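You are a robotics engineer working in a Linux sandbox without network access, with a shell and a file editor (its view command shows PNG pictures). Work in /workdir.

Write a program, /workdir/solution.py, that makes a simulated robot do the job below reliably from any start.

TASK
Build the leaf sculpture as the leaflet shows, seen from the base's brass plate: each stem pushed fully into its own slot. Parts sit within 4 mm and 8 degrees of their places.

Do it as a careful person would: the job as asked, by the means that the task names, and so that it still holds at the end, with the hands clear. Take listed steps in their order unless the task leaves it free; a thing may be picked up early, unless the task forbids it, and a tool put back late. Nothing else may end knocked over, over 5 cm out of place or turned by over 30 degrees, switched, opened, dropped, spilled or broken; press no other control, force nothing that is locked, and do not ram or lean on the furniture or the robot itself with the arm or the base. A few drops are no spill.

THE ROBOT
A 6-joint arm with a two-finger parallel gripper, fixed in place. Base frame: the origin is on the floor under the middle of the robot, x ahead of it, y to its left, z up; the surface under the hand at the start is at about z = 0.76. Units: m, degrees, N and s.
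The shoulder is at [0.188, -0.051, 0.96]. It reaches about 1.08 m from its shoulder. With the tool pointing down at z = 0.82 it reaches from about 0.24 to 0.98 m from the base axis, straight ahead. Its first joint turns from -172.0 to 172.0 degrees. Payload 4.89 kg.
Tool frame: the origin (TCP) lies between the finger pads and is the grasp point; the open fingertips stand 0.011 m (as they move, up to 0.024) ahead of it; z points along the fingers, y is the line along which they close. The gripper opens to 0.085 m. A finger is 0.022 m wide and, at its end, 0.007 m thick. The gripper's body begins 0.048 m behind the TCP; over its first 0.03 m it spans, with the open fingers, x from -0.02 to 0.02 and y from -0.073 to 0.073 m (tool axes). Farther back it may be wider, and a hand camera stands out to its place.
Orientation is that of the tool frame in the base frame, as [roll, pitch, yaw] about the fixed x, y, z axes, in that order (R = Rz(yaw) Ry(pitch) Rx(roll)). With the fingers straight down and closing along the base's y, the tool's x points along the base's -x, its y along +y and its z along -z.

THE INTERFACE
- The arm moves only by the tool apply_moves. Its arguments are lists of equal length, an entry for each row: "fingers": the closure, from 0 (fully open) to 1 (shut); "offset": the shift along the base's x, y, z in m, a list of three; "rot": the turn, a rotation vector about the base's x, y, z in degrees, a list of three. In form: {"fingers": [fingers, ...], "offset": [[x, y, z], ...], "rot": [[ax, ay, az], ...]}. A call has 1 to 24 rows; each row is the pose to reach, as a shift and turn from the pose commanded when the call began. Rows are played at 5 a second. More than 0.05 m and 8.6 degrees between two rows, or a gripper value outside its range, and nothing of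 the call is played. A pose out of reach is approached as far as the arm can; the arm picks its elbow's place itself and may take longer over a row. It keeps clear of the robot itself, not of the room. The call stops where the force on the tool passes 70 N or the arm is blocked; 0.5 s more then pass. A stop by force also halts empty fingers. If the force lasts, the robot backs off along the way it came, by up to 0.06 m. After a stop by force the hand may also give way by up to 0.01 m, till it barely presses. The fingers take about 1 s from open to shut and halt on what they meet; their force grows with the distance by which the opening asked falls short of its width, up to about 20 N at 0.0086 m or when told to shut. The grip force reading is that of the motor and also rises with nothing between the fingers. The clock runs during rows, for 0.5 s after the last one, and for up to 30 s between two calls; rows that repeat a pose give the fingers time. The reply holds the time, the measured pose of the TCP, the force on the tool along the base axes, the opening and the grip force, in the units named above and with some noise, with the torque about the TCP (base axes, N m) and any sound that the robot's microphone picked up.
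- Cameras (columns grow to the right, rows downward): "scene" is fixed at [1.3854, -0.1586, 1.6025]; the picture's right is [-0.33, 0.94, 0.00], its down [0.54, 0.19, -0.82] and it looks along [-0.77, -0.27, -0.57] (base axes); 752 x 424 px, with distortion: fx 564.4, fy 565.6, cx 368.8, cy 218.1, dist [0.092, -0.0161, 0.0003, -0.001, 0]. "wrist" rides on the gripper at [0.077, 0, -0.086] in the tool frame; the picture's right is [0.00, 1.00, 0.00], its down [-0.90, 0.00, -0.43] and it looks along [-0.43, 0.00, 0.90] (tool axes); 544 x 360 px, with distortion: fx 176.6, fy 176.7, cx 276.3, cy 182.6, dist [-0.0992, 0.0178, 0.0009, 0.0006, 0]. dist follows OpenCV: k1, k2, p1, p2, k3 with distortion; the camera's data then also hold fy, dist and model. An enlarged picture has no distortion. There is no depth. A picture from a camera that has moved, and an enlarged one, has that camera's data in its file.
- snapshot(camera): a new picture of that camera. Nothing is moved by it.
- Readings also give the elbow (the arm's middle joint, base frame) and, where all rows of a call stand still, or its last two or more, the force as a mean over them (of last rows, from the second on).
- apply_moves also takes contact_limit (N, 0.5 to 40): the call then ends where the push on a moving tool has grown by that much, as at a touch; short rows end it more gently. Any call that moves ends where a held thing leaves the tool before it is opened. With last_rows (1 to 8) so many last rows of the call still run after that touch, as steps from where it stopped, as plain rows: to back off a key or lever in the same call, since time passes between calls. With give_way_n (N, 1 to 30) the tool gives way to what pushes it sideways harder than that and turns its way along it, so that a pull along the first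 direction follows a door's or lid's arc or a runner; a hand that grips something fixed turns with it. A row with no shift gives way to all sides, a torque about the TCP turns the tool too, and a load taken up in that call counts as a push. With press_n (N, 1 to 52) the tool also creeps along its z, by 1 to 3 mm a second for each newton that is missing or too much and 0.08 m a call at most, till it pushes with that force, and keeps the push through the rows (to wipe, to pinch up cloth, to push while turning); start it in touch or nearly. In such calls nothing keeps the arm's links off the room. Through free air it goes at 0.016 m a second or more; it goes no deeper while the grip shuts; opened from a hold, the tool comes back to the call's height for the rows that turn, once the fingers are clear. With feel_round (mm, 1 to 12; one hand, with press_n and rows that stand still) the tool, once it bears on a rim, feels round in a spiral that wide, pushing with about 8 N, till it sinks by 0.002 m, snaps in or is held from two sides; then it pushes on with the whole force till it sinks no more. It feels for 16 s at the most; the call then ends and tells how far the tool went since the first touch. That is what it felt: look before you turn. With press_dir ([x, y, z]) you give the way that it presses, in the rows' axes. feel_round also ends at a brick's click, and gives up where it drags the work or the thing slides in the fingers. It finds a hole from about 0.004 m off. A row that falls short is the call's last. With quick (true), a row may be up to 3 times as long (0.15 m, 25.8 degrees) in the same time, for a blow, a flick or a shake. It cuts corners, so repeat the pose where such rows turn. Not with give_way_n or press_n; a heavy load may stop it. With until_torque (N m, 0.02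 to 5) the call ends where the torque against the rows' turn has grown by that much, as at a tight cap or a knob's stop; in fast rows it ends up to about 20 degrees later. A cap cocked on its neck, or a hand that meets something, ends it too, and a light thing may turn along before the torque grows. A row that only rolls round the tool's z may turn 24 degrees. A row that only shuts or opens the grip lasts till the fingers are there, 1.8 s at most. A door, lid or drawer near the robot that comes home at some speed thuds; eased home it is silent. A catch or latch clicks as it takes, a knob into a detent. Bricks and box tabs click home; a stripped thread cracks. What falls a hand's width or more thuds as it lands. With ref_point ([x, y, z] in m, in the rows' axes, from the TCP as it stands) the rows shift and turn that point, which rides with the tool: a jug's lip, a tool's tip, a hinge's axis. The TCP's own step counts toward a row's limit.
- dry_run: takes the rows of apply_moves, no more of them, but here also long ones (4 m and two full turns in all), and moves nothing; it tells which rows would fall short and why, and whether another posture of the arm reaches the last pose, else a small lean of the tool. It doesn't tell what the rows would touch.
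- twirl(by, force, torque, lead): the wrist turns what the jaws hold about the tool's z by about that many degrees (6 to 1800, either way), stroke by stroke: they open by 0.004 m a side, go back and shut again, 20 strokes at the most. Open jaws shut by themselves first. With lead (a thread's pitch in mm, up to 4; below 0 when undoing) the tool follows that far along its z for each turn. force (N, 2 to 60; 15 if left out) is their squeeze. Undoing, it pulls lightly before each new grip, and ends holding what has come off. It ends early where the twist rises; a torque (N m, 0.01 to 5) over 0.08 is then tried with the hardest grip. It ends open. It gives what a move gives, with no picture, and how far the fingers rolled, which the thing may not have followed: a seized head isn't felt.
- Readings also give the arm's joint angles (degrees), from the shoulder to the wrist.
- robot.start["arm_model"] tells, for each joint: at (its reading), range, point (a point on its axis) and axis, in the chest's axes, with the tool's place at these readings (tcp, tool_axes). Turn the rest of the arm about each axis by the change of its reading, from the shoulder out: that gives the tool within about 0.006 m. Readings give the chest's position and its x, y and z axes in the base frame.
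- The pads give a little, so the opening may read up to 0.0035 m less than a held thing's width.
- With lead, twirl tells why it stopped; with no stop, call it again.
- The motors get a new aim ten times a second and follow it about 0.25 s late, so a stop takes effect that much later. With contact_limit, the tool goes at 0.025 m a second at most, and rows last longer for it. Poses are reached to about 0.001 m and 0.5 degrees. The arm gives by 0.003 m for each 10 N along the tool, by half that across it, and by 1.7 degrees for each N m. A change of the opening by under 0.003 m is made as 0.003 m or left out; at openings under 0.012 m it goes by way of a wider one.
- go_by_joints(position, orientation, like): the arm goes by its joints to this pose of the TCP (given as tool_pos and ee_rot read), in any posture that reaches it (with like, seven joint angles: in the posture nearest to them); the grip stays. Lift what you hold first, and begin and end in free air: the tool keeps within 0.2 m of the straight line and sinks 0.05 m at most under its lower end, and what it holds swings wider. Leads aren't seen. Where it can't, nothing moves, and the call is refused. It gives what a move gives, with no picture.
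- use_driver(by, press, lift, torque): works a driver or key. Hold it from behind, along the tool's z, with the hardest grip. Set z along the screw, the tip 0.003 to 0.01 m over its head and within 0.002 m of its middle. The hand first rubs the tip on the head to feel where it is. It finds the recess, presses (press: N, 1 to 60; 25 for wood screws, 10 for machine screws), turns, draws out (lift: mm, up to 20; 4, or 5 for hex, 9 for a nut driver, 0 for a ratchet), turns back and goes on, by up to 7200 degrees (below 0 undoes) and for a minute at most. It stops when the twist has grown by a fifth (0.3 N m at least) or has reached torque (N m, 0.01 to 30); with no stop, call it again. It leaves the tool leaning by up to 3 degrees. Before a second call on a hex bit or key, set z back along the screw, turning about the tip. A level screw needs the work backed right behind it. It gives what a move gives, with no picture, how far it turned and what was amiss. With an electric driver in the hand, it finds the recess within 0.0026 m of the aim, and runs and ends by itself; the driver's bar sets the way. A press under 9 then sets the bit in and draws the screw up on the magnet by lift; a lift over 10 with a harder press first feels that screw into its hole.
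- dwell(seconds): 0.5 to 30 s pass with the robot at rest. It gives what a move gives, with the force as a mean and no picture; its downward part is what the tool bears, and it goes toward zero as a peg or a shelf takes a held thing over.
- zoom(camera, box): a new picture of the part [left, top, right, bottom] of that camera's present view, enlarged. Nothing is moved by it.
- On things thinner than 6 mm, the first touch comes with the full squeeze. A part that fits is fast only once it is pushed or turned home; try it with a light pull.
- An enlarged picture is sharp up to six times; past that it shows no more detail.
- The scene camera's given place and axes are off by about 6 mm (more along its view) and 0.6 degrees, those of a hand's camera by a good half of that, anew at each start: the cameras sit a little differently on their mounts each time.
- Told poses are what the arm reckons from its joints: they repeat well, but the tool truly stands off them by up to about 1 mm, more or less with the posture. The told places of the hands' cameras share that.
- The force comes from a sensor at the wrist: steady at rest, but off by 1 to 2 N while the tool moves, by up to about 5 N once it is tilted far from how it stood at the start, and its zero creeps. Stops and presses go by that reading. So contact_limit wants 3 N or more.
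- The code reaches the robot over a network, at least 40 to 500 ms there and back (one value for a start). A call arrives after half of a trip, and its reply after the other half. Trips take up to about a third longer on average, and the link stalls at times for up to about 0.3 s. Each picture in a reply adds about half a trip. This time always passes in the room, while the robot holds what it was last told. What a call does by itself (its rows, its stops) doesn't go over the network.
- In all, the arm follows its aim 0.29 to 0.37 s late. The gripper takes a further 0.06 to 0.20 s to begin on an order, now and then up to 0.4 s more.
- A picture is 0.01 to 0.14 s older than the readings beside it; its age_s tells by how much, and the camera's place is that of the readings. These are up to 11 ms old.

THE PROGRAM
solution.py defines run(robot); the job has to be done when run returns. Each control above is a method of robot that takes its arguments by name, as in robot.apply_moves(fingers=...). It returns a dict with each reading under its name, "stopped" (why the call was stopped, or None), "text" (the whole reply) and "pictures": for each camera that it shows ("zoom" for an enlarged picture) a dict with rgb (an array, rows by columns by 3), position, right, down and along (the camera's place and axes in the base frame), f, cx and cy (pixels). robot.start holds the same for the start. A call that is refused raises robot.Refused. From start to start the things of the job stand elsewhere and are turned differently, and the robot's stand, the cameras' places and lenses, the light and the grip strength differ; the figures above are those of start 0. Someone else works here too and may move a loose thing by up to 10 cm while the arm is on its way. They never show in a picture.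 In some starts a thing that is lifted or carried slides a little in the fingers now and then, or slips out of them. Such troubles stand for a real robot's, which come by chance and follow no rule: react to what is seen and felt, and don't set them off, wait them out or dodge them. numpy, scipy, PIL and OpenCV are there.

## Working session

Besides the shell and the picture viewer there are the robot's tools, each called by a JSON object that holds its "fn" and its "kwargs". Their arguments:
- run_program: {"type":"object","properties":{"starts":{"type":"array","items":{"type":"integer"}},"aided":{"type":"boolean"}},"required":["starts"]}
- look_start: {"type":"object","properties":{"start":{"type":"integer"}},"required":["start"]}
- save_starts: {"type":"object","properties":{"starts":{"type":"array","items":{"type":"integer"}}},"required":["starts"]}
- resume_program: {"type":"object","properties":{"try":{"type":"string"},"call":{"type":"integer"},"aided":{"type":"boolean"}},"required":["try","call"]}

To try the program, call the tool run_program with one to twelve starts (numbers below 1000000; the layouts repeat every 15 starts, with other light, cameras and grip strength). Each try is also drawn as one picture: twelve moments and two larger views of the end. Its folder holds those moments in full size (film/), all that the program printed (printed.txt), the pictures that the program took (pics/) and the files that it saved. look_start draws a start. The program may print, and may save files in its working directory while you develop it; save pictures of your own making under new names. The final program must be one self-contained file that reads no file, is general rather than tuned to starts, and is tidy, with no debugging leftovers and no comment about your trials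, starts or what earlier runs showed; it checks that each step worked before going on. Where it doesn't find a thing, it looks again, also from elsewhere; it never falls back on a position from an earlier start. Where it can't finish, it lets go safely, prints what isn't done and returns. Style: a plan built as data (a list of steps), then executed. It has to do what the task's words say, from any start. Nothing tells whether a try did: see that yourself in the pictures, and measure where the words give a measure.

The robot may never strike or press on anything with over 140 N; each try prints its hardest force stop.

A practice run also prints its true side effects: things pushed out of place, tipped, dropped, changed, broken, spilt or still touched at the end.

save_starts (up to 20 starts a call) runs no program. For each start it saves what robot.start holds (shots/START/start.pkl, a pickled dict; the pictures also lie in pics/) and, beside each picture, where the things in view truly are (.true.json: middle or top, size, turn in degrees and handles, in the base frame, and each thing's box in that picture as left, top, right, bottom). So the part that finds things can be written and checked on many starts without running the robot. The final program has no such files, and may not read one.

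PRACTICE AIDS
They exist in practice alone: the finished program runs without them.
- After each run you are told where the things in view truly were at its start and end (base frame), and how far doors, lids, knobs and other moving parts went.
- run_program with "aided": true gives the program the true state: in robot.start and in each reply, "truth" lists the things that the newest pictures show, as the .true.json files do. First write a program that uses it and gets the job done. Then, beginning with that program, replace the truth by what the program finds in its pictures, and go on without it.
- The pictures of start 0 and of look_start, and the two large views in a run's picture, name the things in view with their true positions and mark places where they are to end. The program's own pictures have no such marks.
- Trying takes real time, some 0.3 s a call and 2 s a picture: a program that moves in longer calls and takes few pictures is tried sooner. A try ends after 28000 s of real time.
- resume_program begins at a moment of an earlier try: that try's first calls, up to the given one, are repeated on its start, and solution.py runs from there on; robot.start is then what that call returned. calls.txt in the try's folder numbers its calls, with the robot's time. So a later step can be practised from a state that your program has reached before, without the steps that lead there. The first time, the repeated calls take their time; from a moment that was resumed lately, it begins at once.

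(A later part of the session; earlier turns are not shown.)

```bash
cd /workdir; cat src/l_work.py src/g_map.py src/h_eyes.py
```

```text
# ---------------------------------------------------------------------------
# Taking stems and putting them down
# ---------------------------------------------------------------------------

class Dropped(Blocked):
    """The stem has left the fingers."""


class Builder:
    TOUCH, RIM_PUSH, HOME_PUSH = 4.0, 5.0, 12.0
    # How far a held stem may be off, along and about its axes with y across the pads, and how it may have slid
    FIRM, LOOSE = (0.0012, 0.0006, 0.0012, 0.01, 0.025, 0.12), (0.004, 0.0006, 0.004, 0.01, 0.1, 0.2)
    SLIDES = sorted(itertools.product(np.arange(-3, 4) * 0.006, np.arange(-4, 5) * 7),
                    key=lambda slide: np.hypot(1000 * slide[0], slide[1]))
    # Where the tenon feels for its hole, one try after the other
    ASIDES = 0.001 * np.vstack([np.zeros((3, 2)), [far * heading(angle)[:2] for far, first in ((1.3, 0), (1.8, 45), (2.7, 0))
                                                   for angle in range(first, 360, 90)]])

    def __init__(self, robot):
        self.arm = Arm(robot)
        self.table = Table(robot, self.arm)
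        self.stems = {stem.name: stem for stem in self.table.stems}
        self.due, self.sought = [], None
        self.grasp, self.gripped, self.opening, self.taken = None, None, None, None

    def survey(self):
        self.table.survey()

    def let_go(self):
        """Open the fingers a little and draw them away along their length."""
        arm = self.arm
        arm.grip(self.opening)
        self.table.in_hand = None
        arm.go(arm.kinematics.off_mast(arm.pose @ pose(-STAND_OFF * UP), 0.0))

    def approach(self, move):
        """Bring the open hand before a stem; tells whether it still lies as planned."""
        table, stem, planned = self.table, move.stem, move.stem.pose
        self.opening = move.grasp.opening(move.margin)
        table.travel(planned @ move.grasp.tool @ pose(-STAND_OFF * UP), self.opening)
        if not table.confirm(stem) and stem is not self.sought:
            table.search(stem.beads.mean(0), [stem])
            self.sought = stem
            return False
        self.sought = None
        return stem.shift_from(planned) < 0.005

    def take(self, stem, grasp):
        """Grip a stem and lift it."""
        arm, table, tool = self.arm, self.table, stem.pose @ grasp.tool
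        if grasp.grounded:
            near, far = shifted(tool, 0.003 * UP), shifted(tool, -0.0025 * UP)
        else:
            near, far = tool @ pose(-0.004 * UP), tool
        arm.go(near @ pose((0.004 - STAND_OFF) * UP))
        if arm.feel(near, far, self.TOUCH):
            if np.linalg.norm((arm.pose - tool)[:3, 3]) > 0.004:
                self.let_go()
                raise Blocked("the fingers met something on their way")
            arm.go(shifted(arm.pose, 0.0005 * UP))
        arm.grip(0.0)
        if abs(arm.opening - grasp.width) > 0.003:
            self.let_go()
            raise Blocked("the fingers did not close on the stem")
        self.gripped, self.taken = inverse(stem.pose) @ arm.pose, (stem.pose, arm.pose, self.opening)
        if grasp.key[0] in ("leaf", "collar", "edges"):
            self.gripped = pose(rotation=turn(UP, 45 - (bearing(self.gripped[:, 1]) + 45) % 90)) @ self.gripped
        table.in_hand, self.grasp = stem, replace(grasp, tool=self.gripped)
        table.ease(arm.kinematics.off_mast(shifted(arm.pose, LIFT * UP), 0.0))
        self.see_held(table.glance(stem))

    def check_grip(self):
        if self.table.in_hand and self.arm.opening < 0.0015:
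            raise Dropped("the stem slipped out of the fingers")

    def see_held(self, views):
        """Find how the stem sits in the fingers; tells whether the views leave no doubt."""
        self.check_grip()
        stem, tool = self.table.in_hand, self.arm.pose
        pinched = apply(self.gripped, (fingertip(0.006) - 0.005) * UP)[2]
        pivot = pose(pinched * UP, turn(UP, bearing(self.gripped[:, 1]) - 90))
        expected = stem.pose = tool @ inverse(self.gripped)
        firm = stem.fit(views, self.FIRM, pivot, WELL_SEEN)
        best, at, sure = firm, stem.pose if firm > SEEN else expected, firm > LIKELY
        for along, angle in self.SLIDES:
            stem.pose = expected @ pivot @ pose(along * UP, turn(EY, angle)) @ inverse(pivot)
            score = stem.fit(views, self.LOOSE, pivot)
            if score > max(firm + 0.08, LIKELY, best):
                sure = min(stem.support([view]) for view in views) > SEEN
                if sure or score > max(firm + 0.2, WELL_SEEN):
                    best, at, self.gripped = score, stem.pose, inverse(stem.pose) @ tool
            if best > WELL_SEEN:
                break
        stem.pose, self.grasp = at, replace(self.grasp, tool=inverse(at) @ tool)
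        return sure

    def aim(self, place):
        """Look at the held stem and at its hole together; tells whether the views leave no doubt."""
        table, stem = self.table, self.table.in_hand
        stem.pose = self.arm.pose @ inverse(self.grasp.tool)
        views = table.glance(stem, apply(place.pose, box((-0.05, 0.05), (-0.02, 0.02), (TENON,))), 0.0004)
        self.check_grip()
        if not table.register(place.board, views):
            table.search(place.pose[:3, 3])
            raise Blocked("the hole is not where it was")
        return self.see_held(views)

    def room_at(self, place, most):
        """The tool's pose to let go of the held stem there, up to so far short; chooses the opening for that."""
        for margin in (MARGINS[1], 0.0):
            tool = self.table.space(margin).eased(place.pose, self.grasp, most)
            if tool is not None:
                self.opening = self.grasp.opening(margin)
                return tool
        raise Blocked("held so, it leaves no room for the hand")

    def insert(self, place):
        """Push the held stem fully into a hole."""
        arm, table, stem = self.arm, self.table, self.table.in_hand

        def over(height, aside=(0, 0)):
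            return place.pose @ pose([*aside, TENON + height]) @ self.grasp.tool

        def depth():
            return TENON - (inverse(place.pose) @ arm.pose @ inverse(self.grasp.tool))[2, 3]

        sure, shown = True, -np.inf
        for attempt, aside in enumerate(self.ASIDES):
            if attempt == 2 and shown < 0 or not sure and attempt > shown + 3:
                table.show()
                if self.see_held(table.glance(stem)):
                    self.gripped = self.grasp.tool
                shown = attempt
            if attempt in (0, shown):
                self.room_at(place, 0.002)
                table.travel(over(0.025))
                sure = self.aim(place)
                if not sure and shown < 0:
                    continue
            self.room_at(place, 0.002)
            table.ease(over(0.006))
            sure = self.aim(place)
            self.room_at(place, 0.002)
            table.ease(over(0.004, aside))
            touched = arm.feel(over(0.003, aside), over(-0.003, aside), self.RIM_PUSH)
            self.check_grip()
            if not touched or depth() > 0.001:
                arm.feel(over(0.003 - TENON, aside), over(-0.006 - TENON, aside), self.HOME_PUSH)
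                sure = self.aim(place)
                if stem.shift_from(place.pose) < 0.008 and depth() > TENON - 0.0025:
                    return
            stem.pose = arm.pose @ inverse(self.grasp.tool)
            table.ease(shifted(arm.pose, (max(depth(), 0) + 0.008) * UP))
        raise Blocked("it would not go into its hole")

    def lower(self, tool):
        """Lower the held stem till it rests, at the most to just under this pose of the tool."""
        arm, table, space = self.arm, self.table, self.table.space(0.0)
        early = max(0.002 - space.above(space.fine, apply(tool, table.load())), 0)
        table.travel(shifted(tool, (early + 0.025) * UP))
        arm.feel(shifted(tool, (early + 0.004) * UP), shifted(tool, -0.002 * UP), self.TOUCH)
        self.check_grip()
        arm.go(shifted(arm.pose, 0.0007 * UP))

    def leave(self, at):
        """Let go of the held stem, and see that it stays at this pose."""
        table, stem = self.table, self.table.in_hand
        stem.pose, stem.failed = at, set()
        self.let_go()
        if not table.confirm(stem):
            table.search(stem.beads.mean(0), [stem])

    def put(self, move):
        """Put the held stem in its place; failing that, where it is best taken up again, or back where it was."""
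        table, stem, place = self.table, move.stem, move.place
        origin, tool, opening = self.taken
        for attempt in range(4):
            try:
                if place.board:
                    self.insert(place)
                else:
                    self.lower(self.room_at(place, 0.012))
                return self.leave(place.pose)
            except Blocked as trouble:
                self.check_grip()
                if not table.in_hand:
                    raise
                print(f"{stem.name} stem: {trouble}")
            again = attempt == 0 and place.board is table.base
            move = best_move(table, stem, self.grasp, again, place.pose[None, :3, 3])[1]
            if place.board and not (move and move.place.board is table.base):
                stem.unsuited.add(self.grasp.manner)
            if not move:
                break
            place = move.place
        self.opening = opening
        self.lower(tool)
        self.leave(origin)

    def carry_out(self, move):
        table, stem = self.table, move.stem
        try:
            if self.approach(move):
                self.take(stem, move.grasp)
                self.put(move)
        except Blocked as trouble:
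            print(f"{stem.name} stem: {trouble}")
            if not table.in_hand:
                stem.failed.add(move.grasp.key[:3])
            elif self.arm.opening > 0.0015:
                self.set_down()
            table.in_hand = None
            table.search(stem.beads.mean(0), [stem])

    def set_down(self):
        """Lower what is held where the hand is, and let go of it."""
        stem = self.table.in_hand
        low = shifted(self.arm.pose, (TABLE - stem.beads[:, 2].min()) * UP)
        self.arm.feel(low, low, self.TOUCH)
        stem.pose = self.arm.pose @ inverse(self.grasp.tool)
        self.let_go()

    def seat(self, names):
        """Seat these stems, and again any of the earlier ones that has come out."""
        table, fruitless = self.table, 0
        self.due += [self.stems[name] for name in names]
        wanted = self.due
        for _ in range(30):
            wanted = [stem for stem in wanted + [s for s in self.due if s not in wanted] if not stem.is_home()]
            if not wanted:
                return
            move = choose_move(table, wanted)
            if move:
                wanted.sort(key=lambda stem: stem is not move.stem)
                self.carry_out(move)
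            elif fruitless < 3:
                fruitless += 1
                for stem in table.stems:
                    stem.failed, stem.unsuited = set(), set()
                table.survey()
            else:
                break
        raise Blocked("no way was found to seat the rest")

    def inspect(self):
        """Look the sculpture over from both sides, and mend what is amiss."""
        table = self.table
        for _ in range(3):
            table.search(table.base.pose[:3, 3], table.stems)
            if all(stem.is_home() for stem in table.stems):
                return
            self.seat([])

    def let_go_safely(self):
        """Set down what is held, and draw the hand clear."""
        if self.table.in_hand:
            self.set_down()
        self.table.rise()


# ---------------------------------------------------------------------------
# The table and whatever else stands on it
# ---------------------------------------------------------------------------

class DepthMap:
    """The depths seen in two views, of which the second was taken a little farther to the right."""

    def __init__(self, one, other):
        baseline = other.pose[:3, 3] - one.pose[:3, 3]
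        ahead = one.pose[:3, 2] - unit(baseline) * (unit(baseline) @ one.pose[:3, 2])
        self.view = copy.copy(one)
        self.view.told = pose(one.pose[:3, 3], axes(ahead, baseline)) @ inverse(one.camera.error)
        self.view.f, self.view.centre, self.view.size = one.f * 0.75, one.centre * 0.75, tuple(
            int(k * 0.75) for k in one.size)
        greys, seen = [], []
        for view in (one, other):
            warp = self.view.lens @ self.view.pose[:3, :3].T @ view.pose[:3, :3] @ np.linalg.inv(view.lens)
            grey = (np.sqrt(cv2.GaussianBlur(view.rgb, (0, 0), 0.7).mean(2)) * 15.9).astype(np.uint8)
            greys.append(np.pad(cv2.warpPerspective(grey, warp, self.view.size), ((0, 0), (96, 0))))
            seen.append(cv2.erode(cv2.warpPerspective(view.clear, warp, self.view.size), np.ones((7, 7))))
        matcher = cv2.StereoSGBM_create(minDisparity=0, numDisparities=96, blockSize=7, P1=300, P2=3000,
                                        disp12MaxDiff=1, uniquenessRatio=12, speckleWindowSize=300,
                                        speckleRange=1, preFilterCap=31)
        shift = matcher.compute(*greys)[:, 96:].astype(np.float32) / 16
        rows, columns = np.indices(shift.shape)
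        partner = np.clip(columns - shift.round().astype(int), 0, shift.shape[1] - 1)
        shift *= (shift > 2) * seen[0] * seen[1][rows, partner] * (partner > 0)
        shift = cv2.dilate(shift, np.ones((5, 5)))
        self.view.clear = (shift > 0).astype(np.uint8)
        self.depths = self.view.f * np.linalg.norm(baseline) / np.maximum(shift, 1e-3)

    def gaps(self, points):
        """How far behind each point the surface seen through it lies; nan where none was seen."""
        pixels, depths = self.view.project(points)
        seen = self.view.shows(pixels)
        columns, rows = pixels.round().astype(int).T * seen
        return np.where(seen, self.depths[rows, columns] - depths, np.nan)


class Clutter:
    """Where the table is, and the heights of all on it but the stems and the boards.

    Space is free where a view shows bare wood through it or a depth map shows something behind it.
    The views cut off the tops of tall things, so these are all taken to be at least of a full height.
    """

    STEP, HEIGHT, TALL, FULL_HEIGHT = 0.004, 0.36, 0.13, 0.28

    def __init__(self, views, depth_maps, boards, stems, area):
        self.chart = chart = Chart(area, 0.0, self.STEP)
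        self.table = self.find_table(depth_maps, boards)
        images = []
        for view in views:
            known = view.cover([part for stem in stems for part in stem.parts], 0.003)
            bare = cv2.medianBlur(shades(view, boards)["bare"], 5)
            images.append(np.dstack([bare, 255 - bare]) * (view.clear & (1 - known))[..., None])
        heights = np.arange(1.5, self.HEIGHT / self.STEP, dtype=np.float32) * self.STEP
        free, strange = np.moveaxis(list(layers(views, images, boards, chart, TABLE + heights)), 3, 0)
        solid = (free < 130 + strange // 6) & (strange > 400)
        cubes = np.argwhere(solid)
        points = np.column_stack([chart.places(cubes[:, :0:-1]), TABLE + heights[cubes[:, 0]]])
        gaps = np.array([depth_map.gaps(points) for depth_map in depth_maps])
        surface = np.zeros_like(solid)
        surface[tuple(cubes.T)] = (abs(gaps) < 0.01).sum(0) > 1
        solid[tuple(cubes.T)] = (gaps > 0.015).sum(0) <= (abs(gaps) < 0.015).sum(0) // 2
        aloft = solid[heights > self.TALL].sum(0) > 3
        borne = np.cumsum(~solid, axis=0) <= 4
        solid = ndimage.binary_opening(solid & (borne | surface), np.ones((1, 3, 3)))
        labels = ndimage.label(solid)[0]
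        solid &= np.isin(labels, np.unique(labels[:4, ndimage.binary_dilation(self.table, iterations=8)]))
        self.heights = (solid * (heights + self.STEP / 2)[:, None, None]).max(0)
        tall = ndimage.binary_propagation(self.heights > self.TALL, mask=aloft & (self.heights > 0.06))
        tall = cv2.morphologyEx(np.float32(self.FULL_HEIGHT) * tall, cv2.MORPH_CLOSE, np.ones((9, 9)))
        self.heights = np.maximum(self.heights, tall)
        self.heights *= ndimage.binary_dilation(self.table, iterations=15)

    def find_table(self, depth_maps, boards):
        cells = np.indices(self.chart.size[::-1]).reshape(2, -1).T[:, ::-1]
        gaps = np.array([m.gaps(np.insert(self.chart.places(cells), 2, TABLE, axis=1)) for m in depth_maps])
        level = ((gaps < 0.04).sum(0) > (gaps > 0.1).sum(0)).reshape(self.chart.size[::-1]).astype(np.uint8)
        for step, width in ((cv2.MORPH_CLOSE, 7), (cv2.MORPH_OPEN, 25)):
            level = cv2.morphologyEx(level, step, np.ones((width, width)))
        for board in boards:
            cv2.fillConvexPoly(level, cv2.convexHull(self.chart.cells(board.corners()).astype(np.int32)), 1)
        return ndimage.binary_fill_holes(level)


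class Eyes:
    """Takes views, leaving out what the robot itself hides."""

    def __init__(self, robot, arm):
        self.robot, self.arm = robot, arm
        self.scene, self.wrist = (Camera(name, robot.start["pictures"][name]) for name in ("scene", "wrist"))
        self.mount = inverse(arm.pose) @ told_pose(self.wrist.first)

    def take(self, camera, boxes):
        view = View(camera, [self.robot.zoom(camera=camera.name, box=box_)["pictures"]["zoom"] for box_ in boxes])
        view.leave_out(self.arm, links=camera is self.scene)
        return view

    def wide(self, camera):
        if camera is self.scene:
            return self.take(camera, [camera.window(camera.size * (u, v), 1.9)
                                      for u in (0.25, 0.75) for v in (0.25, 0.75)])
        return self.take(camera, [camera.window(camera.size * (u, v), 2.7)
                                  for u in (0.335, 0.68) for v in (0.2, 0.54)])

    def close(self, camera, points, detail, most=4):
        """A view of these points, with pixels as small as detail if so many pictures allow it."""
        told = told_pose(camera.first) if camera is self.scene else self.arm.pose @ self.mount
        distance = np.linalg.norm(np.mean(points, axis=0) - told[:3, 3])
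        for zoom in np.clip(distance / detail / camera.first["f"], 1.5, 6) * 0.9 ** np.arange(14):
            boxes = camera.windows(told, points, max(zoom, 1.2))
            if len(boxes) <= most:
                break
        return self.take(camera, boxes[:most])
```

```bash
cd /workdir; cat src/f_stems.py; cat t_st2.py; cat t_stuck.py; cat hooks.py
```

```text
# ---------------------------------------------------------------------------
# Stems. A stem's frame is at the tip of its tenon: z runs up to the leaf, x across the leaf.
# ---------------------------------------------------------------------------

LENGTHS = {"short": 0.099, "medium": 0.144, "tall": 0.189}
COLOURS = ("gold", "green", "black")
TENON, COLLAR_TOP, SHANK_RADIUS, LEAF = 0.016, 0.020, 0.003, 0.056
SEEN, LIKELY, WELL_SEEN = 0.33, 0.42, 0.55
LEAF_PROFILE = np.array([(0, 5), (5, 10.5), (10, 14.3), (16, 17), (23, 18), (30, 17), (38, 14), (46, 9.3),
                         (52, 5), (56, 2)]) / 1000


@lru_cache(maxsize=None)
def stem_parts(length):
    """Tenon, collar, shank and leaf, each as the corners of a convex solid."""
    ring = [SHANK_RADIUS * heading(a)[:2] for a in np.arange(0, 360, 22.5)]
    return (np.vstack([box((-0.005, 0.005), (-0.0025, 0.0025), (0,)),
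                       box((-0.006, 0.006), (-0.0035, 0.0035), (0.001, TENON))]),
            box((-0.009, 0.009), (-0.0065, 0.0065), (TENON, COLLAR_TOP)),
            np.array([(x, y, z) for x, y in ring for z in (COLLAR_TOP, length - LEAF + 0.002)]),
            np.vstack([box((-half, half), (-0.002, 0.002), (length - LEAF + z,)) for z, half in LEAF_PROFILE]))


@lru_cache(maxsize=None)
def stem_beads(length):
    """Points within a stem, how thick it is round each, and which of them lie in the shank."""
    base = length - LEAF
    blade = [(x, 0, base + z, 0.002) for z in np.linspace(0.002, LEAF - 0.002, 13)
             for half in [np.interp(z, *LEAF_PROFILE.T) - 0.002] for x in np.linspace(-half, half, 5)]
    tenon = [(*p, 0.0035) for p in box((-0.003, 0.003), (0,), (0.0035, 0.008, 0.013))]
    collar = [(*p, 0.002) for p in box((-0.0075, 0, 0.0075), (-0.005, 0, 0.005), (0.018,))]
    shank = [(0, 0, z, SHANK_RADIUS) for z in np.arange(COLLAR_TOP + 0.003, base, 0.003)]
    beads = np.array(tenon + collar + blade + shank)
    return beads[:, :3], beads[:, 3], np.arange(len(beads)) >= len(beads) - len(shank)


def shades(view, boards):
    """How much each pixel looks like each colour, like gold that may be glaring, and like bare wood (0 to 255)."""
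    if view.shades is None:
        r, g, b = np.moveaxis(np.log((view.rgb + np.float32(8)) / (view.camera.table_colour + 8)), -1, 0)
        base, block = (view.cover([board.corners()], 0.001) for board in boards)
        green = ramp(g - r, 0.3, 0.55)
        warm = ramp(g, -1.5, -1.0) * (1 - ramp(g - r, 0.22, 0.35))
        gold = ramp(g - b + 0.15 * np.minimum(g, 0.4), 0.27, 0.42) * warm
        black = ramp(2.5 * (b - g) - g, 0.55, 0.9) * (1 - green)
        bright = ramp(view.rgb[..., 1] + np.float32(0), 200, 235) * ramp(g, 0.15, 0.3)
        yellow = ramp(g - b + 0.3 * np.minimum(g, 0), 0.08, 0.2) * warm
        glare = np.where(block, bright * ramp(b - g, 0.1, 0.2), np.maximum(yellow, bright * (1 - base)))
        shiny = np.maximum(gold, 0.7 * glare)
        wood = (1 - ramp(b - g, 0.08, 0.15)) * (1 - ramp(g - r, 0.2, 0.3)) * ramp(g, -1.6, -1.2) * (1 - gold)
        bare = np.where(base | block, 1 - np.max([gold, green, black], 0), wood)
        view.shades = {name: (255 * share).astype(np.uint8) for name, share in
                       dict(gold=gold, green=green, black=black, shiny=shiny, bare=bare).items()}
    return view.shades


class Stem:
    def __init__(self, size, colour, boards, at=None):
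        self.size, self.colour, self.boards, self.pose = size, colour, boards, at
        self.length, self.name = LENGTHS[size], f"{size} {colour}"
        self.shows_against_hand = colour != "black"
        self.slot, self.failed, self.unsuited = None, set(), set()

    @property
    def beads(self):
        return apply(self.pose, stem_beads(self.length)[0])

    @property
    def parts(self):
        return [apply(self.pose, part) for part in stem_parts(self.length)]

    def shift_from(self, other):
        """How far its ends lie from where they would be at another pose."""
        ends = [0 * UP, self.length * UP]
        return np.linalg.norm(apply(self.pose, ends) - apply(other, ends), axis=1).max()

    def hole_in(self, board):
        """The number of the hole that it stands in, or None."""
        if self.pose is None or not is_upright(self.pose):
            return None
        misses = apply(inverse(board.pose), self.pose[:3, 3]) + TENON * UP - board.holes
        return next(iter(np.flatnonzero(np.all(abs(misses) < [0.005, 0.005, 0.012], axis=1))), None)

    def is_home(self):
        """Whether it stands upright and fully down in its slot."""
        if self.slot is None or self.hole_in(self.boards[0]) != self.slot:
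            return False
        off = inverse(seat(self.boards[0], self.slot)) @ self.pose
        return bool(off[2, 3] < 0.0025 and off[2, 2] > 0.997 and abs(off[0, 0]) > 0.9)

    def outline(self, view):
        """Points of its silhouette, the pictured way outward at each, and the parts' numbers."""
        hulls = []
        for part in stem_parts(self.length):
            pixels, depth = view.project(apply(self.pose, part))
            order = cv2.convexHull(pixels.astype(np.float32), returnPoints=False)[:, 0]
            order = np.append(order, order[0])
            sides = np.diff(pixels[order], axis=0)
            hulls.append((part[order], pixels[order], unit(sides[:, ::-1] * [1, -1] + 1e-9)))
        pixels_per_mm = 0.001 * view.f / depth.mean()
        found = []
        for k, (corners, pixels, normals) in enumerate(hulls):
            walked = np.append(0, np.linalg.norm(np.diff(pixels, axis=0), axis=1).cumsum())
            count = int(np.clip(walked[-1] / pixels_per_mm / (1.5, 1.5, 3.5, 3.0)[k], 4, 80))
            at = np.interp((np.arange(count) + 0.5) / count * walked[-1], walked, np.arange(len(walked)))
            side, share = at.astype(int), (at % 1)[:, None]
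            spots = pixels[side] * (1 - share) + pixels[side + 1] * share + 1.2 * pixels_per_mm * normals[side]
            bare = np.all([(spots @ n.T - (p[:-1] * n).sum(1)).max(1) > 0.3 * pixels_per_mm for _, p, n in hulls], 0)
            points = corners[side] * (1 - share) + corners[side + 1] * share
            found.append((points[bare], normals[side][bare], np.full(bare.sum(), k)))
        points, normals, parts = (np.concatenate(column) for column in zip(*found))
        seen = ~np.any([board.hides(view.pose[:3, 3], apply(self.pose, points)) for board in self.boards], axis=0)
        return points[seen], normals[seen], parts[seen]

    def contrast(self, view, lines, parts):
        """How sharply the colour changes along lines that lead out of it, and where that is its edge."""
        looks = shades(view, self.boards)
        own = sample(looks[self.colour], lines) / np.float32(255)
        lit = sample(looks["shiny"], lines) / np.float32(255) if self.colour == "gold" else own
        within = ndimage.uniform_filter1d(lit, 5, axis=1, origin=2)[:, :-1]
        beyond = ndimage.uniform_filter1d(0.7 * own + 0.3 * lit, 5, axis=1, origin=-2)[:, 1:]
        colours = sample(view.rgb, lines) + np.float32(8)
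        change = np.diff(np.sqrt(colours + 22), axis=1)
        step = np.linalg.norm(ndimage.uniform_filter1d(change, 7, axis=1), axis=2) * 7
        trust = ramp(within - beyond, 0.15, 0.55) * ramp(step, 0.5, 1.5)
        if self.colour == "black":  # in deep shade the wood is black too, but warmer and still lighter
            red, _, blue = np.moveaxis(ndimage.uniform_filter1d(np.diff(np.log(colours), axis=1), 9, axis=1) * 9, 2, 0)
            trust = np.maximum(trust, ramp(within, 0.4, 0.8) * ramp(2 * red - blue, 0.2, 0.5))
        return np.linalg.norm(ndimage.gaussian_filter1d(change, 0.7, axis=1), axis=2), trust

    def support(self, views, trust=0.0):
        """How well these views bear out its foot, shank and leaf, from 0 to 1; trust where they show none of it."""
        hits, counts = np.zeros(3), np.zeros(3)
        for view in views:
            edges = Edges(self, view, 0.002)
            part = np.maximum(edges.marks - 1, 0)
            hits += np.bincount(part, edges.hits(0.0006), 3)
            counts += np.bincount(part, minlength=3)
        shares = (hits + 6 * (hits.sum() + 15 * trust) / (counts.sum() + 15)) / (counts + 6)
        return 0.7 * shares.mean() + 0.3 * shares.min()

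    def fit(self, views, spread=(0.01, 0.01, 0.01, 0.2, 0.2, 0.5), pivot=None, trust=0.0):
        """Bring its pose into line with these views and tell how well they bear it out.

        spread is how far it may be off, along and about the axes of the pivot, a pose in its own frame.
        """
        pivot = pose(UP * self.length / 2) if pivot is None else pivot
        first = self.pose @ pivot

        def place(x):
            self.pose = first @ nudge(x) @ inverse(pivot)

        settle([(self, view) for view in views], place, spread, (0.004, 0.003, 0.002, 0.0015, 0.001))
        return self.support(views, trust)


def is_upright(at):
    return at[2, 2] > 0.9


def seat(board, hole):
    """The pose of a stem that is pushed home in this hole."""
    return board.pose @ pose(board.holes[hole] - TENON * UP)


def layers(views, images, boards, chart, heights):
    """For each height, the sum of the views' images there, leaving out what the boards hide."""
    for z in heights:
        total = np.zeros((*chart.size[::-1], images[0].shape[2]), np.uint16)
        for view, image in zip(views, images):
            plane, eye = view.on_plane(image, chart, z), view.pose[:3, 3]
            for board in (b for b in boards if b.top > z):
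                top = board.corners()[1::2]
                shadow = chart.cells(np.vstack([top, eye + (top - eye) * (eye[2] - z) / (eye[2] - board.top)]))
                cv2.fillConvexPoly(plane, cv2.convexHull(shadow.round().astype(np.int32)), (0, 0, 0, 0))
            total += plane
        yield total


@lru_cache(maxsize=None)
def probes(length):
    """Points in and just outside a stem, and weights that add up to 1 inside and -1 outside."""
    base, around = length - LEAF, [heading(a) for a in range(0, 360, 90)]
    blade = [(side * half, 0, base + z) for z, half in LEAF_PROFILE[[2, 4, 6]] for side in (-1, 1)]
    groups = [
        (0.3, [(x, 0, z) for x in (-0.003, 0.003) for z in (0.003, 0.011)] + [(-0.007, 0, 0.018), (0.007, 0, 0.018)]),
        (0.3, [UP * z for z in np.linspace(0.024, base, 7)]),
        (0.4, [p - np.sign(p[0]) * 0.004 * EX for p in np.array(blade)] + [UP * (length - z) for z in (0.005, 0.03)]),
        (-0.15, [UP * -0.005, UP * -0.009]),
        (-0.15, [0.011 * way + 0.007 * UP for way in around]),
        (-0.35, [0.009 * way + UP * z for way in around for z in np.linspace(0.027, base - 0.004, 3)]),
        (-0.35, [p + np.sign(p[0]) * 0.005 * EX for p in np.array(blade)] + [UP * (length + 0.006)])]
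    return (np.vstack([points for _, points in groups]).astype(np.float32),
            np.concatenate([[weight / len(points)] * len(points) for weight, points in groups]).astype(np.float32))


class ColourVolume:
    """For each small cube over the table, how well the views agree that it has a stem's colour."""

    STEP, HEIGHT = 0.002, 0.22

    def __init__(self, views, boards, area):
        self.chart = Chart(area, 0.0, self.STEP)
        self.origin = np.float32([*self.chart.corner, TABLE - self.STEP / 2])
        images = []
        for view in views:
            looks = shades(view, boards)
            against = 90 + 0.65 * np.minimum(looks["bare"], 255 - looks["shiny"])
            images.append(np.dstack([looks["shiny"], looks["green"], looks["black"], against.astype(np.uint8)])
                          * view.clear[..., None])
        heights = self.origin[2] + np.arange(1, self.HEIGHT / self.STEP) * self.STEP
        self.cubes = np.zeros((3, len(heights) + 2, *self.chart.size[::-1]), np.uint8)
        for k, total in enumerate(layers(views, images, boards, self.chart, heights), 1):
            total = total[1:-1, 1:-1].astype(np.float32)
            share = total[..., :3] / (0.65 * total[..., :3] + total[..., 3:] + 200)
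            self.cubes[:, k, 1:-1, 1:-1] = np.moveaxis(255 * ramp(share, 0.25, 0.8), 2, 0)
        self.random = np.random.default_rng(0)

    def values(self, colour, points):
        cubes = self.cubes[COLOURS.index(colour)]
        x, y, z = np.moveaxis(((points - self.origin) / self.STEP + 0.5).astype(np.int32), -1, 0)
        return cubes.ravel()[np.ravel_multi_index((z, y, x), cubes.shape, mode="clip")] / np.float32(255)

    def seeds(self, colour):
        """Points of this colour, chiefly on thin things."""
        cubes = np.argwhere(self.cubes[COLOURS.index(colour)] > 110)
        cubes = cubes[self.random.permutation(len(cubes))[:150000]]
        points = self.origin + cubes[:, ::-1].astype(np.float32) * self.STEP
        ring = np.float32([0.01 * heading(a) for a in range(0, 360, 45)])
        thin = self.values(colour, points) - self.values(colour, points[:, None] + ring).mean(1)
        return points[self.random.random(len(points)) < ramp(thin, 0.1, 0.7) ** 2][:3000]

    def scores(self, stem, guesses):
        """A guess holds the places of the tenon's tip and the leaf's tip and the way across the leaf."""
        points, weights = probes(stem.length)
        z = unit(guesses[:, 1] - guesses[:, 0])
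        y = unit(np.cross(z, guesses[:, 2]))
        frames = np.stack([np.cross(y, z), y, z], 1)
        feet = guesses[:, :2].mean(1) - z * stem.length / 2
        return self.values(stem.colour, feet[:, None] + points @ frames) @ weights, feet, frames

    def candidates(self, stem, seeds, count):
        """The likeliest poses of a stem."""
        random = self.random
        pairs = cKDTree(seeds).query_pairs(stem.length, output_type="ndarray")
        pairs = pairs[np.linalg.norm(seeds[pairs[:, 0]] - seeds[pairs[:, 1]], axis=1) > 0.3 * stem.length]
        if not len(pairs):
            return []
        a, b = seeds[random.permuted(pairs[random.integers(len(pairs), size=60000)], axis=1).T]
        way = unit(b - a)
        foot = a - way * (random.random((len(a), 1)) ** 2 * (stem.length - np.linalg.norm(b - a, axis=1)[:, None]))
        across = np.cross(way, UP) + random.normal(size=way.shape) * random.choice([0.05, 1], (len(a), 1))
        guesses = np.stack([foot, foot + way * stem.length, unit(across)], 1).astype(np.float32)
        scores = self.scores(stem, guesses)[0]
        for keep, apart, reaches in ((150, 0.008, (4, 4, 3, 3, 2)), (25, 0.012, (4, 3, 2, 2, 1, 1)), (count, 0.02, ())):
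            order, kept = np.argsort(-scores)[:3000], []
            while len(order) and len(kept) < keep:
                kept.append(order[0])
                order = order[abs(guesses[order, :2] - guesses[order[0], :2]).max((1, 2)) > apart]
            guesses, scores = guesses[kept], scores[kept]
            for reach in reaches:
                noise = random.normal(size=(len(kept), 40, 3, 3)) * random.random((len(kept), 40, 3, 1))
                tries = (guesses[:, None] + noise * [[0.001], [0.001], [0.2]] * reach).astype(np.float32)
                tries[:, 0] = guesses
                tries[:, :, 2] = unit(tries[:, :, 2])
                trial = self.scores(stem, tries.reshape(-1, 3, 3))[0].reshape(len(kept), -1)
                guesses, scores = tries[np.arange(len(kept)), trial.argmax(1)], trial.max(1)
        return self.likely(stem, guesses, 0.15)

    def standing(self, stem):
        """The poses in the boards' holes that it may have."""
        seats = [seat(board, k) for board in stem.boards for k in range(len(board.holes))]
        guesses = [(at[:3, 3], at[:3, 3] + stem.length * UP + sway, at[:3, 0]) for at in seats
                   for sway in 0.06 * stem.length * box((-1, 0, 1), (-1, 0, 1), (0,))]
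        guesses = np.array(guesses).reshape(len(seats), 9, 3, 3)
        best = self.scores(stem, guesses.reshape(-1, 3, 3))[0].reshape(-1, 9).argmax(1)
        return self.likely(stem, guesses[np.arange(len(seats)), best], 0.25)

    def likely(self, stem, guesses, least):
        scores, feet, frames = self.scores(stem, guesses)
        return [pose(foot, frame.T) for score, foot, frame in zip(scores, feet, frames) if score > least]


def find_stems(stems, views, area, known=()):
    """Give each of these stems its pose within the area, or None; the known stems are elsewhere."""
    volume = ColourVolume(views, stems[0].boards, area)
    for colour in COLOURS:
        group, choices = [stem for stem in stems if stem.colour == colour], []
        others = [(stem, stem.pose) for stem in known if stem.colour == colour]
        seeds = volume.seeds(colour)
        for stem in group:
            choices.append([(SEEN, None)])
            last = [] if stem.pose is None else [stem.pose]
            for stem.pose in last + volume.standing(stem) + volume.candidates(stem, seeds, 5):
                near = [view for view in views if view.shows(view.project(stem.beads)[0]).any()]
                if near:
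                    choices[-1].append((stem.fit(near), stem.pose))

        def distinct(choice):
            placed = others + [(stem, at) for stem, (_, at) in zip(group, choice) if at is not None]
            ends = [apply(at, [UP * 0.01, UP * (stem.length - 0.03)]) for stem, at in placed]
            return all(np.linalg.norm(a - b, axis=1).min() > 0.008 for a, b in itertools.combinations(ends, 2))

        best = max(filter(distinct, itertools.product(*choices)), key=lambda choice: sum(c[0] for c in choice),
                   default=[(SEEN, None)] * len(group))
        for stem, (_, at) in zip(group, best):
            stem.pose = at


exec(open('dev.py').read())
def state(f):
    s=pickle.load(open(f,'rb')); t=Table.__new__(Table); t.arm=Arm.__new__(Arm); K=t.arm.kinematics=Kinematics.__new__(Kinematics); K.__dict__.update(s['K']); t.arm.reading=s['reading']
    c=t.clutter=Clutter.__new__(Clutter); c.__dict__.update(s['clutter']); c.chart=Chart.__new__(Chart); c.chart.__dict__.update(s['clutter']['chart'])
    t.boards=t.base,t.block=sculpture_base(),packing_block(); t.base.pose,t.block.pose=s['boards']; t.in_hand=None; t.stems=[]
    for n,p,fl in s['stems']:
        st=Stem(*n.split(),t.boards,p); st.slot=SLOTS.index(n); st.failed=fl; t.stems.append(st)
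    return t
def mapof(t,sc=2):
    c=t.clutter; im=hcol(c.heights); im[(c.heights<.004)&c.table]=(70,70,70); im=cv2.resize(im,None,fx=sc,fy=sc,interpolation=cv2.INTER_NEAREST)
    P=lambda p:((c.chart.cells(p)+.5)*sc).astype(np.int32)
    for b in t.boards: cv2.polylines(im,[cv2.convexHull(P(b.corners()))],True,(255,255,255))
    for s in t.known():
        for p in s.parts: cv2.fillConvexPoly(im,cv2.convexHull(P(p)),dict(gold=(255,220,0),green=(0,255,60),black=(255,0,255))[s.colour])
    return np.ascontiguousarray(im[::-1])
if __name__=='__main__':
    save('a',montage([mapof(state(f)) for a in sys.argv[1:] for f in sorted(glob.glob(f'runs/{a}/s0*_survey.pkl'))],2))
exec(open('t_plan.py').read().split("if __name__")[0])
cases=[(0,'tall gold'),(1,'short black'),(2,'medium green'),(4,'medium black'),(5,'short black'),(6,'short green'),(7,'short green'),(7,'medium green'),(9,'short green'),(10,'medium black'),(11,'short gold'),(11,'short green'),(12,'short gold'),(12,'short black'),(12,'tall gold'),(13,'short green'),(14,'short black'),(45,'tall gold'),(49,'medium black'),(50,'short green')]
ims=[]
for i,name in cases:
    K,c,B,st=world(i); N={s.name[:-5]:s for s in st}; s=N[name]
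    mid=apply(s.pose,UP*s.length/2); ch=Chart(mid,0.125,0.0008)
    P=ch.places(np.indices(ch.size[::-1]).transpose(1,2,0)[...,::-1]); ix=np.clip(c.chart.cells(P)+.5,0,np.array(c.chart.size)-1).astype(int)
    im=np.full((*ch.size[::-1],3),235,np.uint8); im[~c.table[ix[...,1],ix[...,0]]]=190; h=c.heights[ix[...,1],ix[...,0]]; im[h>0]=hcol(h)[h>0]
    for b in B: cv2.fillConvexPoly(im,cv2.convexHull(ch.cells(b.corners()).astype(np.int32)),(200,170,130))
    for o in sorted(st,key=lambda o:apply(o.pose,UP*o.length/2)[2]):
        for p in stem_parts(o.length):
            hull=cv2.convexHull((ch.cells(apply(o.pose,p))*16).astype(np.int32))
            cv2.fillConvexPoly(im,hull,dict(gold=(200,160,0),green=(0,130,60),black=(30,30,30))[o.colour],cv2.LINE_AA,4)
            if o is s: cv2.polylines(im,[hull],True,(255,0,0),1,cv2.LINE_AA,4)
    im=np.ascontiguousarray(im[::-1])
    res=[]
    for others,cl in (([o for o in st if o is not s],c),):
        sp=Space(K,cl,B,others,.0008); tk=Planner(sp,c,s,0,()).takes(s.pose); res.append(len(tk)); print(i,name,[g.key for g in tk[:2]],len(tk))
    cv2.putText(im,f'{i} {name} {res} r{np.linalg.norm(mid[:2]-K.origin[:2]):.2f}',(2,14),0,.45,(0,0,255),1,cv2.LINE_AA)
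    cv2.putText(im,'z %.0f %.0f roll %.0f'%(1e3*(s.pose[2,3]-TABLE),1e3*(apply(s.pose,UP*s.length)[2]-TABLE),bearing(s.pose[2,:2])),(2,30),0,.45,(0,0,255),1,cv2.LINE_AA)
    im[-1]=0; im[:,-1]=0; ims.append(im)
save('a',montage(ims,5))

# ---- dev hooks ----
import time as _time, pickle as _pickle, resource as _res, traceback as _tb
_T={}; _R={}; _log=open('log.txt','w',buffering=1); _n=[0]
def L(*a): print('%4d %6.1f'%(_R.get('calls',0),_R.get('clock',0)),*a,file=_log)
def _r(v,k=1e3,d=1): return np.round(np.asarray(v,float)*k,d).tolist()
class _Robot:
    def __init__(s,r):
        s.r=r; s.start=r.start; s.Refused=r.Refused; s.keep(r.start); _R['calls']=0
    def keep(s,x):
        _R['calls']=_R.get('calls',0)+1
        if 'clock' in x: _R['clock']=x['clock']
        for t in x.get('truth') or []:
            o=_T.get(t['name']); h=_R.get('table') and _R['table'].in_hand; h=h and h.name+' leaf stem'
            if o and 'centre' in t and t['name']!='mug' and not (h==t['name'] or o.get('held')) and (np.linalg.norm(np.subtract(o['centre'],t['centre']))>.003 or abs((o.get('yaw',0)-t.get('yaw',0)+180)%360-180)>6): L('   SHIFTED',t['name'],_r(np.subtract(t['centre'],o['centre']),1e3,0),'yaw',o.get('yaw'),t.get('yaw'),'since',o['call'])
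            _T[t['name']]=dict(t,call=_R['calls'],held=h==t['name'])
        return x
    def zoom(s,**k): return s.keep(s.r.zoom(**k))
    def apply_moves(s,**k):
        x=s.keep(s.r.apply_moves(**k))
        if x['stopped']: L('   stop',x['stopped'][:75],'F',x['ft_force'],'w',x['grip_width'])
        for l in x['text'].split('\n'):
            if 'reach' in l or 'sound' in l or 'thud' in l or 'click' in l: L('   ',l[:150])
        return x
def _err(s):
    t=_T.get(s.name+' leaf stem')
    if s.pose is None: return 'NONE'
    if not t: return ''
    return 'err%s tilt %.0f/%s%s'%(_r(apply(s.pose,UP*s.length/2)-t['centre']),np.degrees(np.arccos(s.pose[2,2])),t['tilt'],' OLD' if t['call']<_R['calls']-6 else '')
def _berr(b):
    t=next((t for n,t in _T.items() if abs(t['size'][0]-b.size[0])<.002 and abs(t['size'][1]-b.size[1])<.002),None)
    return '' if not t else 'err%s yaw %.1f/%s'%(_r(b.pose[:2,3]-t['centre'][:2]),bearing(b.pose[:3,0]),t['yaw'])
def _pic(tag,views,things):
    ims=[]
    for v in views:
        im=v.rgb.copy(); im[v.clear==0]//=2
        for th in things:
            for p in v.project(apply(th.pose,th.outline(v)[0]))[0]: cv2.circle(im,tuple(np.round(np.clip(p,-1e4,1e4)*16).astype(int).tolist()),14,(255,0,255),-1,cv2.LINE_AA,4)
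        ims.append(im)
    H=max(i.shape[0] for i in ims)
    cv2.imwrite('d%04d_%s.jpg'%(_R['calls'],tag),np.hstack([np.pad(i,((0,H-i.shape[0]),(0,4),(0,0))) for i in ims])[:,:,::-1])
def _wrap(owner,name,after=None,before=None):
    f=owner[name] if isinstance(owner,dict) else getattr(owner,name)
    def g(*a,**k):
        c=before(*a,**k) if before else None; t=_time.process_time(); x=f(*a,**k); _R['dt']=_time.process_time()-t
        if after: after(x,c,*a,**k)
        return x
    if isinstance(owner,dict): owner[name]=g
    else: setattr(owner,name,g)
def _all(t):
    L('base',_berr(t.base),'block',_berr(t.block),'cpu %.0f'%_R['dt'],'rss',_res.getrusage(0).ru_maxrss//1024)
    for s in t.stems: L('     ',s.name,_err(s),'HOME'*int(s.is_home()))
def _state(t,tag):
    d=dict(K=t.arm.kinematics,clutter=t.clutter,boards=t.boards,stems=t.stems,reading={k:v for k,v in t.arm.reading.items() if k!='pictures'},cams=[(c.error,c.table_colour) for c in (t.eyes.wrist,t.eyes.scene)])
    d['clutter']=dict(t.clutter.__dict__,chart=t.clutter.chart.__dict__); d['K']=d['K'].__dict__; d['boards']=[b.pose for b in t.boards]; d['stems']=[(s.name,s.pose,s.failed) for s in t.stems]
    _pickle.dump(d,open('s%04d_%s.pkl'%(_R['calls'],tag),'wb'))
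_wrap(Table,'survey',lambda x,c,t:(_all(t),_state(t,'survey')),lambda t:L('SURVEY'))
_wrap(Table,'search',lambda x,c,t,*a:_all(t),lambda t,m,*a:L('SEARCH',_r(m,1,3)))
def _dv(v): return dict(v.__dict__,shades=None,screens=None,rgb=cv2.imencode('.jpg',v.rgb,[1,98])[1],clear=cv2.imencode('.png',v.clear)[1],framed=cv2.imencode('.png',v.framed)[1],camera=(v.camera.name,v.camera.error,v.camera.table_colour))
def _fs(x,c,stems,views,area,known=()):
    if any(s.pose is None for s in stems): _pickle.dump(dict(views=[_dv(v) for v in views],area=area,stems=[(s.name,p,s.pose) for s,p in zip(stems,c)],known=[(s.name,s.pose) for s in known],boards=[b.pose for b in stems[0].boards],truth=_T),open('m%04d.pkl'%_R['calls'],'wb'))
_wrap(globals(),'find_stems',_fs,lambda stems,*a:[s.pose for s in stems])
_wrap(Builder,'lower',None,lambda b,t:L('   lower',_r(t[:3,3],1,3)))
_wrap(Table,'show',None,lambda t:L('SHOW'))
_wrap(Board,'match',lambda x,c,b,*a:L('   match %.1f'%x[0]))
def _mv(m,c,t,w):
    if not m: L('NO MOVE',[s.name for s in w]); _state(t,'nomove'); return
    L('MOVE',m.stem.name,m.grasp.key,'G'*int(m.grasp.grounded),'m',m.margin,'->','lay' if not m.place.board else 'SLOT' if m.place.board is t.base else 'hole',_r(m.place.pose[:3,3],1,3),'cpu %.1f'%_R['dt'])
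_wrap(globals(),'choose_move',_mv)
def _fq(x,c,s,views,*a,**k): _R.setdefault('q',[]).append(x); _R['views']=views
_wrap(Stem,'fit',_fq)
def _ff(tag,x,s,before):
    d=inverse(before)@s.pose; q=_R['q']; views=_R['views']
    L('   fit',s.name,tag,x,'q%.2f/%.2f n%d'%(q[0],max(q),len(q)),'views',_r([s.support([v]) for v in views],1,2),'foot',_r(d[:3,3]),'rot',_r(Rotation.from_matrix(d[:3,:3]).as_rotvec(degrees=True),1),_err(s))
    _pic(tag,views,[s]+[b for b in s.boards if tag=='held'])
    if KEEP: _pickle.dump(dict(views=[dict(v.__dict__,shades=None,rgb=cv2.imencode('.jpg',v.rgb,[1,97])[1],clear=cv2.imencode('.png',v.clear)[1],framed=cv2.imencode('.png',v.framed)[1],camera=(v.camera.name,v.camera.error,v.camera.table_colour)) for v in views],before=before,after=s.pose,name=s.name,boards=[b.pose for b in s.boards],truth=_T.get(s.name+' leaf stem')),open('f%04d_%s.pkl'%(_R['calls'],tag),'wb'))
KEEP=True
_wrap(Builder,'see_held',lambda x,c,b,v:_ff('held',x,b.table.in_hand,c),lambda b,v:(_R.update(q=[]),b.arm.pose@inverse(b.gripped))[1])
_wrap(Table,'confirm',lambda x,c,t,s:_ff('rest',x,s,c),lambda t,s:(_R.update(q=[],table=t),s.pose)[1])
_wrap(globals(),'register',lambda x,c,b,views,*a:L('   reg %.2f'%x,'moved',_r((b.pose-c[0])[:2,3]),'views',[_r((v.told-t)[:3,3]) for v,t in zip(views[:2],c[1])],_berr(b)),lambda b,views,*a:(b.pose,[v.told for v in views]))
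_wrap(Arm,'feel',lambda x,c,a,near,far,lim:L('   feel',x,'short of far',_r((a.pose-far)[:3,3]),'low z',_r(apply(a.pose,hand_points(round(max(a.opening,0),3))[0])[:,2].min()-TABLE),'F',a.reading['ft_force']))
_wrap(Arm,'grip',lambda x,c,a,o:L('   grip',o,'->',a.opening,a.reading['grip_force']))
_print=print
def print(*a,**k):
    if 'file' in k: return _print(*a,**k)
    L('PRINT',*a)
    if a[0].startswith(('Stopped','Not in','The sc')): _print(*a,**k)
PLAN[:]=[(getattr(Builder,p[0].__name__),*p[1:]) for p in PLAN]
_run=run
def run(robot):
    try: _run(_Robot(robot))
    except BaseException:
        L(_tb.format_exc()); raise
    finally: L('END cpu %.0f'%_time.process_time(),'rss',_res.getrusage(0).ru_maxrss//1024)
```

```bash
cd /workdir; export OMP_NUM_THREADS=1 OPENBLAS_NUM_THREADS=1; ls runs/025_start65 | grep -v '^[df]0' | head -30; ls runs/025_start67 | grep -v '^[df]0'| head -30; ls runs/025_start70 | grep -v '^[df]0'| head -30; for s in 65 67 70; do grep -E "MOVE|PRINT|SURVEY" runs/025_start$s/log.txt | cut -c1-170; done
```

```text
calls.txt
film
film.png
log.txt
pics
printed.txt
s0098_survey.pkl
s0267_nomove.pkl
s0358_nomove.pkl
s0358_survey.pkl
s0450_nomove.pkl
s0450_survey.pkl
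s0542_nomove.pkl
s0542_survey.pkl
solution.py
calls.txt
film
film.png
log.txt
pics
printed.txt
s0097_survey.pkl
s0345_nomove.pkl
s0436_nomove.pkl
s0436_survey.pkl
s0528_nomove.pkl
s0528_survey.pkl
s0620_nomove.pkl
s0620_survey.pkl
solution.py
calls.txt
film
film.png
log.txt
pics
printed.txt
s0098_survey.pkl
s0319_nomove.pkl
s0410_nomove.pkl
s0410_survey.pkl
s0502_nomove.pkl
s0502_survey.pkl
s0594_nomove.pkl
s0594_survey.pkl
solution.py
   0    0.0 SURVEY
  98   56.5 MOVE short gold ('leaf', 3, 3, 45, 1)  m 0.004 -> SLOT [0.008, -0.497, 0.776] cpu 0.5
 119  115.1 MOVE short gold ('leaf', 3, 1, 45, 1)  m 0.004 -> SLOT [0.008, -0.497, 0.776] cpu 0.4
 148  155.1 MOVE short green ('flange', -0.009, 2, 0, 1) G m 0.004 -> lay [0.306, -0.491, 0.768] cpu 1.9
 167  190.1 MOVE short green ('shank', 1, 2, 45, 1)  m 0.004 -> SLOT [0.28, -0.567, 0.776] cpu 0.4
 267  285.2 NO MOVE ['short black']
 267  285.2 SURVEY
 358  339.2 NO MOVE ['short black']
 358  339.2 SURVEY
 450  413.4 NO MOVE ['short black']
 450  413.4 SURVEY
 542  486.2 NO MOVE ['short black']
 542  486.2 PRINT Stopped: no way was found to seat the rest
 544  508.1 PRINT Not in their slots: the tall black, medium green, tall gold, short black, tall green, medium gold, medium black stems.
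   0    0.0 SURVEY
  97   69.6 MOVE short gold ('shank', 1, 0, 45, -1) G m 0.0008 -> SLOT [0.033, -0.471, 0.776] cpu 2.8
 125  148.1 MOVE short black ('collar', 0, 2, -25, 1) G m 0.004 -> lay [0.481, -0.663, 0.768] cpu 4.6
 142  185.1 MOVE short black ('collar', 1, 2, 25, 1) G m 0.004 -> lay [0.481, -0.663, 0.768] cpu 2.9
 158  212.4 MOVE short black ('shank', 1, 2, 45, 1) G m 0.004 -> SLOT [0.184, -0.527, 0.776] cpu 0.2
 186  249.2 MOVE short green ('flange', 0.009, 2, 0, 1) G m 0.004 -> lay [0.348, -0.458, 0.768] cpu 2.4
 202  277.8 MOVE short green ('shank', 1, 2, 45, 1)  m 0.004 -> SLOT [0.305, -0.545, 0.776] cpu 0.4
 229  314.0 MOVE medium gold ('shank', 3, 2, 35, 1) G m 0.0008 -> SLOT [0.259, -0.554, 0.776] cpu 4.9
 246  346.7 PRINT medium gold stem: held so, it leaves no room for the hand
 266  371.0 MOVE medium gold ('shank', 2, 1, 55, 1)  m 0.004 -> SLOT [0.259, -0.554, 0.776] cpu 2.3
 296  416.8 MOVE medium black ('shank', 3, 1, 45, 1)  m 0.004 -> SLOT [0.334, -0.581, 0.776] cpu 1.6
 326  459.7 MOVE tall green ('shank', 3, 2, -20, 1) G m 0.004 -> lay [0.283, -0.458, 0.767] cpu 5.4
 345  498.1 NO MOVE ['medium green']
 345  498.1 SURVEY
 436  566.6 NO MOVE ['medium green']
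 436  566.6 SURVEY
 528  654.5 NO MOVE ['medium green']
 528  654.5 SURVEY
 620  749.6 NO MOVE ['medium green']
 620  749.6 PRINT Stopped: no way was found to seat the rest
 622  773.2 PRINT Not in their slots: the tall black, medium green, tall gold, tall green stems.
   0    0.0 SURVEY
  98  103.2 MOVE short black ('collar', 0, 2, -25, 1) G m 0.004 -> lay [0.475, -0.476, 0.768] cpu 2.3
 117  183.7 MOVE short black ('shank', 1, 2, 45, 1)  m 0.004 -> SLOT [0.189, -0.447, 0.776] cpu 0.4
 192  295.9 MOVE medium black ('shank', 1, 2, -20, 1) G m 0.004 -> lay [0.484, -0.412, 0.767] cpu 2.0
 210  338.9 MOVE short green ('collar', 1, 2, 0, 1) G m 0.004 -> lay [0.495, -0.516, 0.768] cpu 2.7
 228  383.9 MOVE short green ('shank', 1, 2, 45, 1)  m 0.004 -> SLOT [0.307, -0.48, 0.776] cpu 0.4
 235  399.7 PRINT short green stem: stopped in row 5: the held thing left the tool; the commanded pose is now the measured one
 251  426.1 MOVE short green ('shank', 1, 0, 45, 1)  m 0.004 -> SLOT [0.307, -0.48, 0.776] cpu 0.4
 300  516.5 MOVE tall green ('shank', 3, 2, 45, 1)  m 0.004 -> lay [0.1, -0.49, 0.767] cpu 6.4
 319  564.7 NO MOVE ['short gold']
 319  564.7 SURVEY
 410  664.6 NO MOVE ['short gold']
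 410  664.6 SURVEY
 502  784.8 NO MOVE ['short gold']
 502  784.8 SURVEY
 594  903.6 NO MOVE ['short gold']
 594  903.6 PRINT Stopped: no way was found to seat the rest
 596  932.3 PRINT Not in their slots: the short gold, tall black, medium green, tall gold, tall green, medium gold, medium black stems.
```

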